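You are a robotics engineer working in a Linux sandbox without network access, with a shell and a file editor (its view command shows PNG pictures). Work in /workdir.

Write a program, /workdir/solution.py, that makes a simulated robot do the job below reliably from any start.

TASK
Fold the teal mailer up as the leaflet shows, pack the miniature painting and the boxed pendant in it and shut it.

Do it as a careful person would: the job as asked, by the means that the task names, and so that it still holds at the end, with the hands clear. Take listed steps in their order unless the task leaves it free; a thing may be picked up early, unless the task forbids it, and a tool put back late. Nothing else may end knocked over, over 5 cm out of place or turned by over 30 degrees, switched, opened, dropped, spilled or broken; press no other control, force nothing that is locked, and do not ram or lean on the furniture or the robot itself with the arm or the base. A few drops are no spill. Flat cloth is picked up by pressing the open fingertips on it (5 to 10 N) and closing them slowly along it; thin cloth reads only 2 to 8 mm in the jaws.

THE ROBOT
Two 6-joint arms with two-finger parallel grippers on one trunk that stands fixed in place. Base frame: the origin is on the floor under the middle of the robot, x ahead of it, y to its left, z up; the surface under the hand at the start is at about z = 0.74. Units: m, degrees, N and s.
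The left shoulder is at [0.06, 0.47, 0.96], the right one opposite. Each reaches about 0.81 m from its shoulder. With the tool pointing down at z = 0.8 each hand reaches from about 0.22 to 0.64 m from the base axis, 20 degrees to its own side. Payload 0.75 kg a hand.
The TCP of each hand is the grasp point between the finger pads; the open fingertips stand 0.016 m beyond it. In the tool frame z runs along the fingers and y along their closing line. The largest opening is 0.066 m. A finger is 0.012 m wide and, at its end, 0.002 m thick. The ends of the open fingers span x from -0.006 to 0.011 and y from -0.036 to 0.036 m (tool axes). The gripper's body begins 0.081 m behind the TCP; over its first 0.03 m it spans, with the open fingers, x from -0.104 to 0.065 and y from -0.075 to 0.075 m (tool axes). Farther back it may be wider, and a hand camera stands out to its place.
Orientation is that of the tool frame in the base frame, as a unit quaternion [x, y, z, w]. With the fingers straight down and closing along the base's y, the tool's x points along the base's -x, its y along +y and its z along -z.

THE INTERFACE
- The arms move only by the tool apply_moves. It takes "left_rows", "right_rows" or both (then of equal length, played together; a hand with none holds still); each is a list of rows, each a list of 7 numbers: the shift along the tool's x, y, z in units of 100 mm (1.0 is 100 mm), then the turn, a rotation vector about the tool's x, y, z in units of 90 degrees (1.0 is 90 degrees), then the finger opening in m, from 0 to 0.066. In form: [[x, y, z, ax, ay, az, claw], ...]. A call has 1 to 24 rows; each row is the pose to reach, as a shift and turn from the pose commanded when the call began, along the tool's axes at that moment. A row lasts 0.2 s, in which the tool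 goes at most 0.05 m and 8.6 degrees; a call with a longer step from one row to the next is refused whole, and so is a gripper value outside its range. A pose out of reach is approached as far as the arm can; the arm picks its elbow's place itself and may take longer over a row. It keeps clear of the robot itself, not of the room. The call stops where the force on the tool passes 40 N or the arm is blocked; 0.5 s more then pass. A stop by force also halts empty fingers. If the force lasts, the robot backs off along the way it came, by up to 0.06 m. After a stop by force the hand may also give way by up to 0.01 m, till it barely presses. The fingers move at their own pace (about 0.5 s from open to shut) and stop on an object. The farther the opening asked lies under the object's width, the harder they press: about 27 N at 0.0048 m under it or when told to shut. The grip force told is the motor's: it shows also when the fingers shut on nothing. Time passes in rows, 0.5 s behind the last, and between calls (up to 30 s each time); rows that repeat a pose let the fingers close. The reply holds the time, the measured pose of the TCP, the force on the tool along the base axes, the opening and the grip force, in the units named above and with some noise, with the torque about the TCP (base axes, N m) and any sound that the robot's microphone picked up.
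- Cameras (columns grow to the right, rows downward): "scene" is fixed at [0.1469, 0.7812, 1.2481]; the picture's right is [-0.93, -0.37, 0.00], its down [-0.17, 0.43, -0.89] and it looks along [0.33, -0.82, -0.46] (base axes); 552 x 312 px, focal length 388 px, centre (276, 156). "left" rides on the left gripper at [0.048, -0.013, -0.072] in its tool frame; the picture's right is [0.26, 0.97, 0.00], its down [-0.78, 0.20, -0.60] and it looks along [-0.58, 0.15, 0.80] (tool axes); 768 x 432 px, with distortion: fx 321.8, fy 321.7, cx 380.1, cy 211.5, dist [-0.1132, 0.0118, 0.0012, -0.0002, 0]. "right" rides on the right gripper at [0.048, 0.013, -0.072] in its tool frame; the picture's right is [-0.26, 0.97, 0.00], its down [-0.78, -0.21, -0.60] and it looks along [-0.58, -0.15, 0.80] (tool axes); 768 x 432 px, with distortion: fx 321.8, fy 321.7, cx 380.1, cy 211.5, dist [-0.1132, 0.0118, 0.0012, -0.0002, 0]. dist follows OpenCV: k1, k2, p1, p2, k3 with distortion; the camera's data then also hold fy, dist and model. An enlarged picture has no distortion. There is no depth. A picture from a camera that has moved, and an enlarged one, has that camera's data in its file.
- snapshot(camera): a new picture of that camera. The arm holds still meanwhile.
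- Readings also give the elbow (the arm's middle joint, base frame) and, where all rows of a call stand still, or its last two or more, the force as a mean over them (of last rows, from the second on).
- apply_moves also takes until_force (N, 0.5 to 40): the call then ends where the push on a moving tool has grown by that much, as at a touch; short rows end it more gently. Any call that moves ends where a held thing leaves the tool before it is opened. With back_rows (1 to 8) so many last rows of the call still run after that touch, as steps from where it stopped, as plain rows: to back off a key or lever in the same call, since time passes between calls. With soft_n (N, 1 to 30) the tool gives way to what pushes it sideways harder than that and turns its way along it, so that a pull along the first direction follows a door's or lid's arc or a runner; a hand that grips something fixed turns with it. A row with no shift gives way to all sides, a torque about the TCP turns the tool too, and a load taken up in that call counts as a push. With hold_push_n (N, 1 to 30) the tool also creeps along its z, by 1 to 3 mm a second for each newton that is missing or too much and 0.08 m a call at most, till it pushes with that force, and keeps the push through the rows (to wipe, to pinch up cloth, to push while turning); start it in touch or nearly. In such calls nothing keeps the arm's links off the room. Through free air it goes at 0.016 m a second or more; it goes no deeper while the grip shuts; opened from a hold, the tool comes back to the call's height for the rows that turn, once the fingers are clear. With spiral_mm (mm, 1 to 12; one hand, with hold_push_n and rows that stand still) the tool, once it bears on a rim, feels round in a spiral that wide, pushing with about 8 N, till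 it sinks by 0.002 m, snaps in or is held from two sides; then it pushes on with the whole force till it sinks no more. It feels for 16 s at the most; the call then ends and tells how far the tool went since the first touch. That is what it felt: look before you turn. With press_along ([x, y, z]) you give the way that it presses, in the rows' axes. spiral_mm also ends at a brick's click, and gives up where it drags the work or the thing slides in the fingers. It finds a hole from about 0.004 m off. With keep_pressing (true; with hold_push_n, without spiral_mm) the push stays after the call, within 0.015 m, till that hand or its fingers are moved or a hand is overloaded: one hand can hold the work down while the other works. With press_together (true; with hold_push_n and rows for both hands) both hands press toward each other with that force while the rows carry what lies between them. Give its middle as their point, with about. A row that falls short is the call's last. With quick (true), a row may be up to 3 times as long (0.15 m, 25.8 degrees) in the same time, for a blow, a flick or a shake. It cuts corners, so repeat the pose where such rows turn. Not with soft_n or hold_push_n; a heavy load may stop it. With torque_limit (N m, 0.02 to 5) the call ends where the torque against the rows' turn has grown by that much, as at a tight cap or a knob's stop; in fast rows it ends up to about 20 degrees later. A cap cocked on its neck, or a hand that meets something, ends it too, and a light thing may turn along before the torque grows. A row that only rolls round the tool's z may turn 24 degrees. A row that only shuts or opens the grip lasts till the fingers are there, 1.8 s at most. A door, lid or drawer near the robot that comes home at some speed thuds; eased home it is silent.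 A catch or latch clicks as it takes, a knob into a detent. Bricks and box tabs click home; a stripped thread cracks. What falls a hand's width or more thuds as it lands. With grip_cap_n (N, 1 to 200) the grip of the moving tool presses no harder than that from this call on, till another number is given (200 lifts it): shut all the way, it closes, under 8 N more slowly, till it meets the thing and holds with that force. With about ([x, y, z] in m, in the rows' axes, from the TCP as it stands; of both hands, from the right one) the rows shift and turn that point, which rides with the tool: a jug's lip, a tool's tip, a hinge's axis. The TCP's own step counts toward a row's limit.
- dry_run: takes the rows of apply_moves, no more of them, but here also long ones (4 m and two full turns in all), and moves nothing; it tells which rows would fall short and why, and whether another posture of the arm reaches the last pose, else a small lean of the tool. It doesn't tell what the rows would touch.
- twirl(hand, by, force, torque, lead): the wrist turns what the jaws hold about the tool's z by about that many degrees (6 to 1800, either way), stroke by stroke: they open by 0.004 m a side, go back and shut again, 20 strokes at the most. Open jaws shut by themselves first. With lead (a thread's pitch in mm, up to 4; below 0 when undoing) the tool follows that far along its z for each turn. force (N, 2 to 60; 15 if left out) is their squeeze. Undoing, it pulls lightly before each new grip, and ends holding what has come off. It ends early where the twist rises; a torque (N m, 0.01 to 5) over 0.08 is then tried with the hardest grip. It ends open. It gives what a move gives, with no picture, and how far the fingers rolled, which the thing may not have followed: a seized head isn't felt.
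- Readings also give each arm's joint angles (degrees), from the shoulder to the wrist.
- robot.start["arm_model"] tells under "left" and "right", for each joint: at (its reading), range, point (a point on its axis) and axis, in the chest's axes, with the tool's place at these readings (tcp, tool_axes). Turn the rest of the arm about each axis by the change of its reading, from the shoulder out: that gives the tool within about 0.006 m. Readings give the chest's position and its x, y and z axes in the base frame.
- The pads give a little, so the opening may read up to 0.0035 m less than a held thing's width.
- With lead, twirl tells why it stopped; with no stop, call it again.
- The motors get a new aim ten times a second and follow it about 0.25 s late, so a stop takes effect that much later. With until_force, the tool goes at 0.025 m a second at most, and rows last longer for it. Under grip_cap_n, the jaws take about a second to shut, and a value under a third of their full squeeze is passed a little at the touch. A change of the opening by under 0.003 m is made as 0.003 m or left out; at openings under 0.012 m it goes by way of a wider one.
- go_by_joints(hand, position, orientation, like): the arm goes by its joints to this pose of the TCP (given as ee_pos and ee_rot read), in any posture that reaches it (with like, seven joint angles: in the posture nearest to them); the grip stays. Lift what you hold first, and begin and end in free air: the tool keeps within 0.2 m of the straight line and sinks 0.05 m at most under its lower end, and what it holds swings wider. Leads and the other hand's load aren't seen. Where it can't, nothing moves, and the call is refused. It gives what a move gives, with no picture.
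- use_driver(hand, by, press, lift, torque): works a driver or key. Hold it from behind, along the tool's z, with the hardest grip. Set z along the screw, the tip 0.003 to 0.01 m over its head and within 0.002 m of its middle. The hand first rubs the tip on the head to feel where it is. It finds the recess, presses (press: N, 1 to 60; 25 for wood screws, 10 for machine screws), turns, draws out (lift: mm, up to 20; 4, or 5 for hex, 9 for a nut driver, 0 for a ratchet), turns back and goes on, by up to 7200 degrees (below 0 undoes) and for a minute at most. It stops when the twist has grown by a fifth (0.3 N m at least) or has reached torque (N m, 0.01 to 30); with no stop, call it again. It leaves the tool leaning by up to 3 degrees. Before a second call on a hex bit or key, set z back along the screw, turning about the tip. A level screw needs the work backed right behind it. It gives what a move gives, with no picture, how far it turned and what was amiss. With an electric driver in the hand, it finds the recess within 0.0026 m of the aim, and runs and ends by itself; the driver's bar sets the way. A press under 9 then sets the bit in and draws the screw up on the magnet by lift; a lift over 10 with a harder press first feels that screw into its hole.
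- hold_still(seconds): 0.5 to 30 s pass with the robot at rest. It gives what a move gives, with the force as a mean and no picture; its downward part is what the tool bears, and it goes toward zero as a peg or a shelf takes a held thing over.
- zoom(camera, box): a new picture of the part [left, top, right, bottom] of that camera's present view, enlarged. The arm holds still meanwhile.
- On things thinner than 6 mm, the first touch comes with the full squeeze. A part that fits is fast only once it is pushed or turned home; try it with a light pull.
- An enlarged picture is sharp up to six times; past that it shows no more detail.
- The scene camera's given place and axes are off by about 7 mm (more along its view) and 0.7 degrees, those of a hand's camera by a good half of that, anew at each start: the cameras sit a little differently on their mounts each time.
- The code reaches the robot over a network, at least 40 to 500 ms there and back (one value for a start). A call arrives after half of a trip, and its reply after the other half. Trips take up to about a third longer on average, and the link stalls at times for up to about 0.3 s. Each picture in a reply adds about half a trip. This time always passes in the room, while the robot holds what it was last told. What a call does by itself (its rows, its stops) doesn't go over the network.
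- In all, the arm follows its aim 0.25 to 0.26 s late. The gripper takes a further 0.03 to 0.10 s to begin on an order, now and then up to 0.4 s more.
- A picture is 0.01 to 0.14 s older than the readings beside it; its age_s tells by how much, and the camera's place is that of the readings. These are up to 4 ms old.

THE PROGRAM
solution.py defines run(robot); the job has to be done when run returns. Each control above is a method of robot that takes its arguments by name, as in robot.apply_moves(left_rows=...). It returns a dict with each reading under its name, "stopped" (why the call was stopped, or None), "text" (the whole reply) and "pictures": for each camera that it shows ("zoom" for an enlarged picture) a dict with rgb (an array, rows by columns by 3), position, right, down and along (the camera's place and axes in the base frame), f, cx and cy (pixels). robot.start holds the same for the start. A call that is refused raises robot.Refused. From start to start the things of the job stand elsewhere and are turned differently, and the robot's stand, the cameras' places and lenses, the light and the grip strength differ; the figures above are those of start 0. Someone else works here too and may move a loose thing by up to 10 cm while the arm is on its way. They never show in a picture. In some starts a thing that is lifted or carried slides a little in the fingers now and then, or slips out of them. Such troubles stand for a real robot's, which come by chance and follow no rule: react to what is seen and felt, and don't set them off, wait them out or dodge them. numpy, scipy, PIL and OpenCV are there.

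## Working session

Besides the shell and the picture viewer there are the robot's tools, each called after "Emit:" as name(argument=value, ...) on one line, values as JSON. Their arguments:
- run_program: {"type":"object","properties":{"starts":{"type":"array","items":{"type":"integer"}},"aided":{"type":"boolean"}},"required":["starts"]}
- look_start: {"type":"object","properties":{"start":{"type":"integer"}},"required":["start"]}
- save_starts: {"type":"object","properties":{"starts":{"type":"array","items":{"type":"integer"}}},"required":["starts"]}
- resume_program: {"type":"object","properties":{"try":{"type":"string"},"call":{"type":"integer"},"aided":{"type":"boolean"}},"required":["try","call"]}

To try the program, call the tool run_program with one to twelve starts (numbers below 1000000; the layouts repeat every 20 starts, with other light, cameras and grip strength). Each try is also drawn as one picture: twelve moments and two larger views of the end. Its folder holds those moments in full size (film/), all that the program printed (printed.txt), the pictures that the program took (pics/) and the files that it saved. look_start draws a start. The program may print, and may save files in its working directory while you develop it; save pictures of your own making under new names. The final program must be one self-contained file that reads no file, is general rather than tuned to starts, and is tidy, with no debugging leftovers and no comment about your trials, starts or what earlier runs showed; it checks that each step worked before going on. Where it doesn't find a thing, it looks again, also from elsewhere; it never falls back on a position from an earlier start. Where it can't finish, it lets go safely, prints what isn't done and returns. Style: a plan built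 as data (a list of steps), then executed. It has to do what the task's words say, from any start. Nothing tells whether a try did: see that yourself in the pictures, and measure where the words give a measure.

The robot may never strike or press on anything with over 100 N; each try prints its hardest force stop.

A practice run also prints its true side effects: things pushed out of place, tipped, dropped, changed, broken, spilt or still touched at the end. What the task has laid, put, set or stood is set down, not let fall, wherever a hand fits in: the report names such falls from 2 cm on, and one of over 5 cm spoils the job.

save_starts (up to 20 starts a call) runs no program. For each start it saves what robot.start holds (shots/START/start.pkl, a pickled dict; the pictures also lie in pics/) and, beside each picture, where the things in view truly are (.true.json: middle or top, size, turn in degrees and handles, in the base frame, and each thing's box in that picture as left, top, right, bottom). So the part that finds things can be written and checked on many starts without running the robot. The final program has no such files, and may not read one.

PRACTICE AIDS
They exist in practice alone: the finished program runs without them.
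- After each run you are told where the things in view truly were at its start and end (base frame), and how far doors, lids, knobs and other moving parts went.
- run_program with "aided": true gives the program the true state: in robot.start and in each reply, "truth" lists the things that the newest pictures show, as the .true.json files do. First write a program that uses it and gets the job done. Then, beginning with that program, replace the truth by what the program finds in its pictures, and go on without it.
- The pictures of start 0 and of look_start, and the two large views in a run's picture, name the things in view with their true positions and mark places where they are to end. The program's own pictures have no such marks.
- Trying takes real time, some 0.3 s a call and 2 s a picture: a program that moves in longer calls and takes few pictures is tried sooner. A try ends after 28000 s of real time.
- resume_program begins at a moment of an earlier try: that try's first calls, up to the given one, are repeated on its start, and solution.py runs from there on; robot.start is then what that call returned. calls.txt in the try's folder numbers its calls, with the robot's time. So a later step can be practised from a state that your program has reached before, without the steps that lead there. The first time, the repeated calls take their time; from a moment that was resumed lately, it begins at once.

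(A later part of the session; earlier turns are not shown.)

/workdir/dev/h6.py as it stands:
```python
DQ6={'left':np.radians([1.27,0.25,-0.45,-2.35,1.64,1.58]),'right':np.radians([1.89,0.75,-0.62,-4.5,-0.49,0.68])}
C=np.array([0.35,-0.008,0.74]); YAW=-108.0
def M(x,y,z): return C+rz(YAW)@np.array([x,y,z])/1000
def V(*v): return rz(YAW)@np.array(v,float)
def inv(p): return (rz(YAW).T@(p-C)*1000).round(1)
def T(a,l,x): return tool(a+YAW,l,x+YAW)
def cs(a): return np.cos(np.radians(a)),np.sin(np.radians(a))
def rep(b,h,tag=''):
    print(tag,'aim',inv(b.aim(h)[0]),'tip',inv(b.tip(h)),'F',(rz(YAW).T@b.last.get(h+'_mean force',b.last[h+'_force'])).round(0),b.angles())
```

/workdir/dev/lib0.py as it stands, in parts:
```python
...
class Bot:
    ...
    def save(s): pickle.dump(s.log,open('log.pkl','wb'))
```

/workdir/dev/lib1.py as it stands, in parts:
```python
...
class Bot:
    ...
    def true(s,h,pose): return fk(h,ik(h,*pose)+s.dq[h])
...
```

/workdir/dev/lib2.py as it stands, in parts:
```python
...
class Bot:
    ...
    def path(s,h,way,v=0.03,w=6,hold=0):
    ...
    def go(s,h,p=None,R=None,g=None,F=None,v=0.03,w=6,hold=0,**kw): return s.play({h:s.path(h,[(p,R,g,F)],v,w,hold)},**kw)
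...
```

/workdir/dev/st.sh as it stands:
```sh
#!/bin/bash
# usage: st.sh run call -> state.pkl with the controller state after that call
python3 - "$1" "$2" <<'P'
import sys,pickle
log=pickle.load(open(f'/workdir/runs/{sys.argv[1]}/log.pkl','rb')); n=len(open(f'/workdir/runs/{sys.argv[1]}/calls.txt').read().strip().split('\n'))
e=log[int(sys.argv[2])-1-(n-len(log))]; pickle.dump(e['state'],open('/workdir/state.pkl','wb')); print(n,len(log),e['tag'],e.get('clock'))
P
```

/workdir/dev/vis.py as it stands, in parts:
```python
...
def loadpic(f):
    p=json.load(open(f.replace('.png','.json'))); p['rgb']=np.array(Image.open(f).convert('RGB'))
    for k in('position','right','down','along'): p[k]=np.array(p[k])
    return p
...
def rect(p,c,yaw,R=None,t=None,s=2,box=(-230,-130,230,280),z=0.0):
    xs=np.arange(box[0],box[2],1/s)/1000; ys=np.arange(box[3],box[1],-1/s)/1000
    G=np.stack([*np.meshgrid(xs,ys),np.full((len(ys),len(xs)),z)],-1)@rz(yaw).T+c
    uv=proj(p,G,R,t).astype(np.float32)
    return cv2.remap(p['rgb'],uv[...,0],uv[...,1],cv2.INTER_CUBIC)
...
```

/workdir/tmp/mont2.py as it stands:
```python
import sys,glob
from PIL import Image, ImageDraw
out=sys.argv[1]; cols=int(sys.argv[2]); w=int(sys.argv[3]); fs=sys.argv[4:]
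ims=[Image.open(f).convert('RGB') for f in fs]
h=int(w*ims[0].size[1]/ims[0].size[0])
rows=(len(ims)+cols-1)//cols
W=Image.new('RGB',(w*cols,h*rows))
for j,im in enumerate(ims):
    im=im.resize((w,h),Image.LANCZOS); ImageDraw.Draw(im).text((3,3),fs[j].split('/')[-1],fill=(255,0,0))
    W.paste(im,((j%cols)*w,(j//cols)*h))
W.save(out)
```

Emit:
run_program(starts=[6], aided=true)

```text
start 6: the program ran to its end; ended at 34 s after 28 calls; force stops 0; side effects: mailer back is still touched; picture: runs/015_start6/film.png
truly, at the start (base frame, m): teal mailer middle [0.35, -0.008, 0.741], turned -108.0 degrees; miniature painting middle [0.365, 0.304, 0.748], turned -84.0 degrees; teal mailer inside top [0.354, -0.009, 0.743], turned -108.0 degrees; boxed pendant middle [0.338, -0.267, 0.749], turned -91.0 degrees; teal mailer right wall top middle [0.303, -0.152, 0.741], turned to -0.0 degrees (shut 90.0, open 0.0); teal mailer right outer wall middle [0.314, -0.12, 0.741], turned to -0.0 degrees (shut 90.0, open 0.0); teal mailer right inner wall middle [0.293, -0.182, 0.741], turned to -0.0 degrees (shut 90.0, open 0.0); teal mailer right back ear middle [0.392, -0.135, 0.741], turned to 0.0 degrees (shut 90.0, open 0.0); teal mailer right front ear middle [0.241, -0.085, 0.741], turned to -0.0 degrees (shut 90.0, open 0.0); teal mailer right lid wing middle [0.472, -0.152, 0.741], turned to 0.0 degrees (shut 90.0, open 0.0); teal mailer back wall middle [0.428, -0.034, 0.741], turned to -0.0 degrees (shut 90.0, open 0.0); teal mailer left front ear middle [0.308, 0.119, 0.741], turned to -0.0 degrees (shut 90.0, open 0.0); teal mailer front wall middle [0.274, 0.017, 0.741], turned to 0.0 degrees (shut 90.0, open 0.0); teal mailer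 left wall top middle [0.398, 0.135, 0.741], turned to -0.0 degrees (shut 90.0, open 0.0); teal mailer left inner wall middle [0.408, 0.165, 0.741], turned to -0.0 degrees (shut 90.0, open 0.0); teal mailer left outer wall middle [0.387, 0.104, 0.741], turned to -0.0 degrees (shut 90.0, open 0.0)
truly, at the end (base frame, m): teal mailer middle [0.373, 0.008, 0.742], turned -107.0 degrees; miniature painting middle [0.365, 0.304, 0.748], turned -84.0 degrees; teal mailer inside top [0.376, 0.007, 0.743], turned -107.0 degrees; boxed pendant middle [0.338, -0.267, 0.749], turned -91.0 degrees; teal mailer back wall middle [0.45, -0.015, 0.741], turned to 0.1 degrees (shut 90.0, open 0.0); teal mailer left back ear middle [0.48, 0.088, 0.742], turned to 0.2 degrees (shut 90.0, open 0.0); teal mailer lid middle [0.526, -0.038, 0.742], turned to 0.1 degrees (shut 90.0, open 0.0); teal mailer left lid wing middle [0.555, 0.056, 0.742], turned to 0.1 degrees (shut 90.0, open 0.0); teal mailer right back ear middle [0.418, -0.117, 0.744], turned to 7.2 degrees (shut 90.0, open 0.0); teal mailer left outer wall middle [0.407, 0.121, 0.742], turned to 0.1 degrees (shut 90.0, open 0.0); teal mailer right outer wall middle [0.338, -0.105, 0.742], turned to 0.2 degrees (shut 90.0, open 0.0); teal mailer right lid wing middle [0.498, -0.132, 0.742], turned to 0.6 degrees (shut 90.0, open 0.0); teal mailer left wall top middle [0.416, 0.153, 0.742], turned to -0.0 degrees (shut 90.0, open 0.0); teal mailer right wall top middle [0.329, -0.136, 0.742], turned to -0.0 degrees (shut 90.0, open 0.0); teal mailer tuck flap middle [0.599, -0.06, 0.742], turned to -0.0 degrees (shut 90.0, open 0.0); teal mailer front wall middle [0.295, 0.032, 0.742], turned to -0.0 degrees (shut 90.0,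 open 0.0)
truly, parts that move: teal mailer right wall top turns from 90 (shut) to 0 (open) degrees: -0 at the start, -0 to -0 on the way, -0 at the end; teal mailer right outer wall turns from 90 (shut) to 0 (open) degrees: -0 at the start, -0 to 0.2 on the way, 0.2 at the end; teal mailer right inner wall turns from 90 (shut) to 0 (open) degrees: -0 at the start, -0 to -0 on the way, -0 at the end; teal mailer right back ear turns from 90 (shut) to 0 (open) degrees: 0 at the start, 0 to 26 on the way, 7.2 at the end; teal mailer right front ear turns from 90 (shut) to 0 (open) degrees: -0 at the start, -0 to -0 on the way, -0 at the end; teal mailer right lid wing turns from 90 (shut) to 0 (open) degrees: 0 at the start, 0 to 0.6 on the way, 0.6 at the end; teal mailer back wall turns from 90 (shut) to 0 (open) degrees: -0 at the start, -0 to 0.2 on the way, 0.1 at the end; teal mailer left front ear turns from 90 (shut) to 0 (open) degrees: -0 at the start, -0 to -0 on the way, -0 at the end
 aim [-20.  80.   3.] tip [-18.7  83.5   2.7] F [-2. -4. 15.] [0.351, -0.008, 0.742] y-108.0 t0 
 aim [139.  75.   6.] tip [139.   71.8   6.8] F [-1.  1.  2.] [0.351, -0.008, 0.742] y-108.0 t0 
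 aim [138.  75.   0.] tip [138.8  72.1  -1.2] F [11. -6.  9.] [0.351, -0.008, 0.742] y-108.0 t0 
 aim [132.4  75.    0. ] tip [132.3  74.3  -1.1] F [12. -4.  9.] [0.351, -0.008, 0.742] y-108.0 t0 
 aim [132.4  75.    0. ] tip [131.1  73.8  -1.2] F [ 6. -2.  3.] [0.351, -0.008, 0.742] y-108.0 t0 
10 aim [131.7  75.    8.2] tip [130.8  73.9   5.2] F [ 1.  1. -6.] [0.351, -0.008, 0.742] y-108.0 t0 rbe=8
20 aim [129.5  75.   16.2] tip [129.3  74.   12.9] F [ 2.  1. -7.] [0.351, -0.008, 0.742] y-108.0 t0 rbe=17
30 aim [126.   75.   23.7] tip [126.9  74.2  20.2] F [ 2.  1. -6.] [0.351, -0.008, 0.742] y-108.0 t0 rbe=26
40 aim [121.3  75.   30.5] tip [117.6  73.3  29.7] F [-0.  1. -5.] [0.351, -0.008, 0.742] y-108.0 t0 rbe=7
50 aim [115.5  75.   36.3] tip [112.6  74.1  37.5] F [ 7. -5.  1.] [0.351, -0.008, 0.742] y-108.0 t0 rbe=7
60 aim [108.7  75.   41. ] tip [108.4  73.9  37. ] F [ 7. -4.  1.] [0.351, -0.008, 0.742] y-108.0 t0 rbe=7
70 aim [101.2  75.   44.5] tip [102.5  74.3  39.1] F [ 9. -4.  2.] [0.351, -0.008, 0.742] y-108.0 t0 rbe=7
80 aim [93.2 75.  46.7] tip [95.5 75.  40.7] F [ 9. -4.  0.] [0.351, -0.008, 0.742] y-108.0 t0 rbe=7
90 aim [85.  75.  47.4] tip [92.1 80.3 42.3] F [18. -6.  5.] [0.353, -0.007, 0.742] y-108.0 t0 rbe=7
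100 aim [76.8 75.  46.7] tip [86.7 83.9 42.5] F [21. -7.  7.] [0.357, -0.004, 0.742] y-108.0 t0 rbe=7
110 aim [68.8 75.  44.5] tip [81.7 88.6 43. ] F [22. -7.  9.] [0.362, 0.0, 0.742] y-107.0 t0 rbe=7
120 aim [61.3 75.  41. ] tip [75.3 92.9 42.6] F [26. -7. 11.] [0.367, 0.004, 0.742] y-107.0 t0 rbe=7
130 aim [54.5 75.  36.3] tip [68.6 97.7 41.9] F [27. -8. 15.] [0.372, 0.008, 0.742] y-107.0 t0 rbe=7
 aim [54.5 75.  76.3] tip [58.7 80.9 75.9] F [-4.  2. -5.] [0.373, 0.008, 0.742] y-107.0 t0 rbe=7
 aim [54.5 75.  76.3] tip [57.4 79.8 77.9] F [-5.  3. -4.] [0.373, 0.008, 0.742] y-107.0 t0 rbe=7
```

```bash
cd /workdir
head -12 runs/015_start6/calls.txt | cut -c1-150; dev/st.sh 015_start6 11
cat > dev/e12.py <<'E'
def run(robot):
    b=Bot(robot,DQ6)
    b.go('left',F=[0,0,-22]); 
    for a in range(0,61,5):
        c,s=cs(a)
        b.go('right',M(85+47.4*c,75,47.4*s),F=V(-10*c,0,-10*s),v=0.004); rep(b,'right',a)
        if a>15 and b.truth['right back ear']['now']<a-15: break
E
cat dev/lib2.py dev/h6.py dev/e12.py > solution.py
```

```text
1 1.6 s apply_moves
2 4.4 s apply_moves
3 5.6 s apply_moves
4 6.8 s apply_moves
5 8.0 s apply_moves
6 9.6 s apply_moves
7 10.4 s apply_moves
8 11.2 s apply_moves
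9 12.2 s apply_moves
10 13.0 s apply_moves
11 13.1 s snapshot
12 14.4 s apply_moves
28 28 pic None
```

Emit:
resume_program(try="runs/015_start6", call=11, aided=true)

```text
start 6: the program ran to its end; ended at 27 s after 14 calls; force stops 0; side effects: mailer back is still touched; mailer right back ear is still touched; picture: runs/016_start6/film.png
truly, at the start (base frame, m): teal mailer middle [0.35, -0.008, 0.741], turned -108.0 degrees; miniature painting middle [0.365, 0.304, 0.748], turned -84.0 degrees; teal mailer inside top [0.354, -0.009, 0.743], turned -108.0 degrees; boxed pendant middle [0.338, -0.267, 0.749], turned -91.0 degrees; teal mailer right wall top middle [0.303, -0.152, 0.741], turned to -0.0 degrees (shut 90.0, open 0.0); teal mailer right outer wall middle [0.314, -0.12, 0.741], turned to -0.0 degrees (shut 90.0, open 0.0); teal mailer right inner wall middle [0.293, -0.182, 0.741], turned to -0.0 degrees (shut 90.0, open 0.0); teal mailer right back ear middle [0.392, -0.135, 0.741], turned to 0.0 degrees (shut 90.0, open 0.0); teal mailer right front ear middle [0.241, -0.085, 0.741], turned to -0.0 degrees (shut 90.0, open 0.0); teal mailer right lid wing middle [0.472, -0.152, 0.741], turned to 0.0 degrees (shut 90.0, open 0.0); teal mailer back wall middle [0.428, -0.034, 0.741], turned to -0.0 degrees (shut 90.0, open 0.0); teal mailer left front ear middle [0.308, 0.119, 0.741], turned to -0.0 degrees (shut 90.0, open 0.0); teal mailer front wall middle [0.274, 0.017, 0.741], turned to 0.0 degrees (shut 90.0, open 0.0); teal mailer left wall top middle [0.398, 0.135, 0.741], turned to -0.0 degrees (shut 90.0, open 0.0); teal mailer left inner wall middle [0.408, 0.165, 0.741], turned to -0.0 degrees (shut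 90.0, open 0.0); teal mailer left outer wall middle [0.387, 0.104, 0.741], turned to -0.0 degrees (shut 90.0, open 0.0)
truly, at the end (base frame, m): teal mailer middle [0.351, -0.008, 0.742], turned -108.0 degrees; miniature painting middle [0.365, 0.304, 0.748], turned -84.0 degrees; teal mailer inside top [0.355, -0.009, 0.743], turned -108.0 degrees; boxed pendant middle [0.338, -0.267, 0.749], turned -91.0 degrees; teal mailer back wall middle [0.428, -0.033, 0.741], turned to 0.0 degrees (shut 90.0, open 0.0); teal mailer right back ear middle [0.396, -0.126, 0.76], turned to 53.3 degrees (shut 90.0, open 0.0); teal mailer lid middle [0.503, -0.058, 0.741], turned to 0.1 degrees (shut 90.0, open 0.0); teal mailer left back ear middle [0.46, 0.069, 0.742], turned to 0.1 degrees (shut 90.0, open 0.0); teal mailer right outer wall middle [0.314, -0.12, 0.742], turned to 0.0 degrees (shut 90.0, open 0.0); teal mailer right lid wing middle [0.473, -0.152, 0.742], turned to 0.2 degrees (shut 90.0, open 0.0); teal mailer left lid wing middle [0.534, 0.035, 0.742], turned to 0.1 degrees (shut 90.0, open 0.0); teal mailer right wall top middle [0.304, -0.151, 0.742], turned to -0.0 degrees (shut 90.0, open 0.0); teal mailer left outer wall middle [0.388, 0.104, 0.742], turned to 0.0 degrees (shut 90.0, open 0.0); teal mailer right inner wall middle [0.294, -0.182, 0.742], turned to -0.0 degrees (shut 90.0, open 0.0); teal mailer left wall top middle [0.398, 0.135, 0.742], turned to -0.0 degrees (shut 90.0, open 0.0); teal mailer tuck flap middle [0.575, -0.082, 0.742], turned to -0.0 degrees (shut 90.0, open 0.0)
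truly, parts that move: teal mailer right wall top turns from 90 (shut) to 0 (open) degrees: -0 at the start, -0 to -0 on the way, -0 at the end; teal mailer right outer wall turns from 90 (shut) to 0 (open) degrees: -0 at the start, -0 to -0 on the way, 0 at the end; teal mailer right inner wall turns from 90 (shut) to 0 (open) degrees: -0 at the start, -0 to -0 on the way, -0 at the end; teal mailer right back ear turns from 90 (shut) to 0 (open) degrees: 0 at the start, -0.1 to 53.3 on the way, 53.3 at the end; teal mailer right front ear turns from 90 (shut) to 0 (open) degrees: -0 at the start, -0 to -0 on the way, -0 at the end; teal mailer right lid wing turns from 90 (shut) to 0 (open) degrees: 0 at the start, 0 to 0.2 on the way, 0.2 at the end; teal mailer back wall turns from 90 (shut) to 0 (open) degrees: -0 at the start, -0 to -0 on the way, 0 at the end; teal mailer left front ear turns from 90 (shut) to 0 (open) degrees: -0 at the start, -0 to -0 on the way, -0 at the end
0 aim [132.4  75.    0. ] tip [130.6  73.9  -1.3] F [8. 2. 7.] [0.351, -0.008, 0.742] y-108.0 t0 
5 aim [132.2  75.    4.1] tip [130.8  74.1   0.4] F [ 3.  4. -8.] [0.351, -0.008, 0.742] y-108.0 t0 rbe=2
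10 aim [131.7  75.    8.2] tip [130.3  74.1   5.2] F [ 6.  1. -7.] [0.351, -0.008, 0.742] y-108.0 t0 rbe=8
15 aim [130.8  75.   12.3] tip [130.   74.1   8.7] F [ 7.  1. -5.] [0.351, -0.008, 0.742] y-108.0 t0 rbe=12
20 aim [129.5  75.   16.2] tip [129.1  74.3  12.2] F [ 8. -0. -6.] [0.351, -0.008, 0.742] y-108.0 t0 rbe=16
25 aim [128.  75.  20.] tip [127.5  74.2  17.6] F [ 9. -1. -3.] [0.351, -0.008, 0.742] y-108.0 t0 rbe=23
30 aim [126.   75.   23.7] tip [126.4  74.1  19.9] F [ 7. -0. -4.] [0.351, -0.008, 0.742] y-108.0 t0 rbe=27
35 aim [123.8  75.   27.2] tip [124.6  74.3  23.4] F [ 8. -0. -1.] [0.351, -0.008, 0.742] y-108.0 t0 rbe=31
40 aim [121.3  75.   30.5] tip [122.3  74.3  27.2] F [ 8. -1. -1.] [0.351, -0.008, 0.742] y-108.0 t0 rbe=36
45 aim [118.5  75.   33.5] tip [118.6  74.3  31.6] F [ 8. -2.  0.] [0.351, -0.008, 0.742] y-108.0 t0 rbe=43
50 aim [115.5  75.   36.3] tip [113.5  74.2  36.8] F [13. -4.  6.] [0.351, -0.008, 0.742] y-108.0 t0 rbe=52
55 aim [112.2  75.   38.8] tip [115.8  74.5  34.5] F [17. -6. 10.] [0.351, -0.008, 0.742] y-108.0 t0 rbe=48
60 aim [108.7  75.   41. ] tip [112.6  74.5  37.1] F [17. -7. 11.] [0.351, -0.008, 0.742] y-108.0 t0 rbe=53
```

```bash
cd /workdir
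python3 - <<'E'
import json,glob
d=json.load(open('shots/0/pics/000_scene.true.json')) if glob.glob('shots/0/pics/000_scene.true.json') else None
print(glob.glob('shots/0/*'),glob.glob('shots/0/pics/*'))
print(type(d)); L=d if isinstance(d,list) else d.get('things',d)
for t in L:
    if t['name'] in('teal mailer','teal mailer lid','miniature painting') or 'goal' in t['name'] or 'inside' in t['name']: print(t)
for s in range(20):
    o={}
    for f in glob.glob(f'shots/{s}/pics/*.true.json'):
        d=json.load(open(f)); L=d if isinstance(d,list) else d.get('things',d)
        for t in L: o[t['name']]=t
    print(s,[(o[n]['centre'][:2],o[n]['yaw']) if n in o else None for n in('teal mailer','miniature painting','boxed pendant')],[n for n in o if not n.startswith(('teal','mini','boxed'))])
E
ls pics runs/00*/pics | head -80
```

```text
['shots/0/start.pkl', 'shots/0/pics'] ['shots/0/pics/000_scene.png', 'shots/0/pics/000_left.json', 'shots/0/pics/000_left.png', 'shots/0/pics/000_scene.json', 'shots/0/pics/000_scene.true.json', 'shots/0/pics/000_right.true.json', 'shots/0/pics/000_right.png', 'shots/0/pics/000_left.true.json', 'shots/0/pics/000_right.json']
<class 'dict'>
{'name': 'teal mailer', 'centre': [0.357, -0.114, 0.741], 'size': [0.176, 0.103, 0.003], 'yaw': -26.0, 'tilt': 0, 'foot_top_z': [0.74, 0.743], 'box': [294, 145, 370, 183]}
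{'name': 'miniature painting', 'centre': [0.338, 0.28, 0.748], 'size': [0.051, 0.076, 0.017], 'yaw': -59.0, 'tilt': 0, 'foot_top_z': [0.74, 0.757], 'box': [263, 245, 310, 276]}
{'name': 'teal mailer inside', 'top': [0.359, -0.11, 0.743], 'size': [0.132, 0.076], 'yaw': -26.0}
{'name': 'teal mailer lid', 'centre': [0.428, 0.03, 0.741], 'moves': 'turns', 'axis': [0.9, -0.45, 0.0], 'pivot': [0.406, -0.015, 0.741], 'now': -0.0, 'shut_open': [90.0, 0.0], 'box': [251, 165, 325, 206]}
0 [([0.357, -0.114], -26.0), ([0.338, 0.28], -59.0), ([0.349, -0.319], -107.0)] []
1 [([0.361, 0.066], -61.0), ([0.398, 0.318], -85.0), ([0.401, -0.309], -57.0)] []
2 [([0.333, 0.111], -152.0), ([0.349, 0.415], -75.0), ([0.291, -0.186], -80.0)] []
3 [([0.352, 0.011], -60.0), ([0.356, 0.311], -101.0), ([0.378, -0.273], -114.0)] []
4 [([0.333, 0.064], -120.0), ([0.298, 0.366], -100.0), ([0.301, -0.199], -90.0)] []
5 [([0.317, -0.062], -113.0), ([0.298, 0.199], -126.0), ([0.282, -0.429], -66.0)] []
6 [([0.35, -0.008], -108.0), ([0.365, 0.304], -84.0), ([0.338, -0.267], -91.0)] []
7 [([0.408, 0.014], -128.0), ([0.395, 0.228], -114.0), ([0.431, -0.381], -100.0)] []
8 [([0.364, 0.039], -42.0), ([0.34, 0.313], -116.0), ([0.35, -0.303], -60.0)] []
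9 [([0.411, -0.153], -110.0), ([0.462, 0.229], -60.0), ([0.402, -0.389], -125.0)] []
10 [([0.296, -0.008], -97.0), ([0.332, 0.334], -101.0), ([0.293, -0.285], -85.0)] []
11 [([0.343, 0.042], -62.0), ([0.379, 0.271], -76.0), ([0.388, -0.368], -126.0)] []
12 [([0.339, -0.051], -74.0), ([0.37, 0.269], -58.0), ([0.374, -0.337], -118.0)] []
13 [([0.329, -0.018], -59.0), ([0.327, 0.28], -91.0), ([0.285, -0.382], -101.0)] []
14 [([0.388, 0.093], -28.0), ([0.324, 0.375], -91.0), ([0.356, -0.238], -117.0)] []
15 [([0.371, 0.002], -114.0), ([0.406, 0.273], -76.0), ([0.386, -0.361], -99.0)] []
16 [([0.339, -0.044], -128.0), ([0.355, 0.323], -122.0), ([0.34, -0.306], -120.0)] []
17 [([0.461, 0.16], -57.0), ([0.513, 0.411], -79.0), ([0.481, -0.19], -57.0)] []
18 [([0.396, -0.177], -100.0), ([0.389, 0.216], -91.0), ([0.338, -0.437], -67.0)] []
19 [([0.341, -0.128], -63.0), ([0.376, 0.237], -84.0), ([0.34, -0.381], -93.0)] []
pics:

runs/002_start10/pics:
000_left.json
000_left.png
000_right.json
000_right.png
000_scene.json
000_scene.png
001_zoom.json
001_zoom.png
002_zoom.json
002_zoom.png
003_zoom.json
003_zoom.png
004_zoom.json
004_zoom.png
005_zoom.json
005_zoom.png
006_zoom.json
006_zoom.png
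007_zoom.json
007_zoom.png
008_zoom.json
008_zoom.png
009_zoom.json
009_zoom.png
010_zoom.json
010_zoom.png
011_zoom.json
011_zoom.png

runs/003_start6/pics:
000_left.json
000_left.png
000_right.json
000_right.png
000_scene.json
000_scene.png

runs/004_start6/pics:
000_left.json
000_left.png
000_right.json
000_right.png
000_scene.json
000_scene.png
003_zoom.json
003_zoom.png
004_zoom.json
004_zoom.png
005_zoom.json
005_zoom.png
006_zoom.json
006_zoom.png
007_zoom.json
007_zoom.png
008_zoom.json
008_zoom.png
011_zoom.json
011_zoom.png
013_zoom.json
013_zoom.png
015_zoom.json
015_zoom.png
018_zoom.json
018_zoom.png

runs/005_start6/pics:
000_left.json
000_left.png
000_right.json
000_right.png
000_scene.json
000_scene.png
003_left.json
003_left.png
006_left.json
006_left.png
008_left.json
```

```bash
cd /workdir; python3 tmp/mont2.py tmp/a.png 3 520 runs/002_start10/pics/00[3-9]_zoom.png runs/002_start10/pics/01[01]_zoom.png
cat > tmp/top.py <<'E'
import sys; sys.path.insert(0,'dev')
from vis import *
ims=[]
for s in range(20):
    p=loadpic(f'shots/{s}/pics/000_scene.png')
    im=rect(p,np.array([0,0,0.74]),-90,s=0.33,box=(-580,100,580,850)).copy()
    for x in (200,300,400,500,600,700): cv2.line(im,(0,int((850-x)*.33)),(8,int((850-x)*.33)),(255,0,0),1)
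    cv2.line(im,(0,int((850-600)*.33)),(400,int((850-600)*.33)),(255,0,0),1)
    cv2.putText(im,str(s),(5,20),0,0.6,(255,0,0),2); ims.append(im)
Image.fromarray(np.vstack([np.hstack(ims[i:i+4]) for i in range(0,20,4)])).save('tmp/b.png')
E
python3 tmp/top.py
```

```text
(no output)
```

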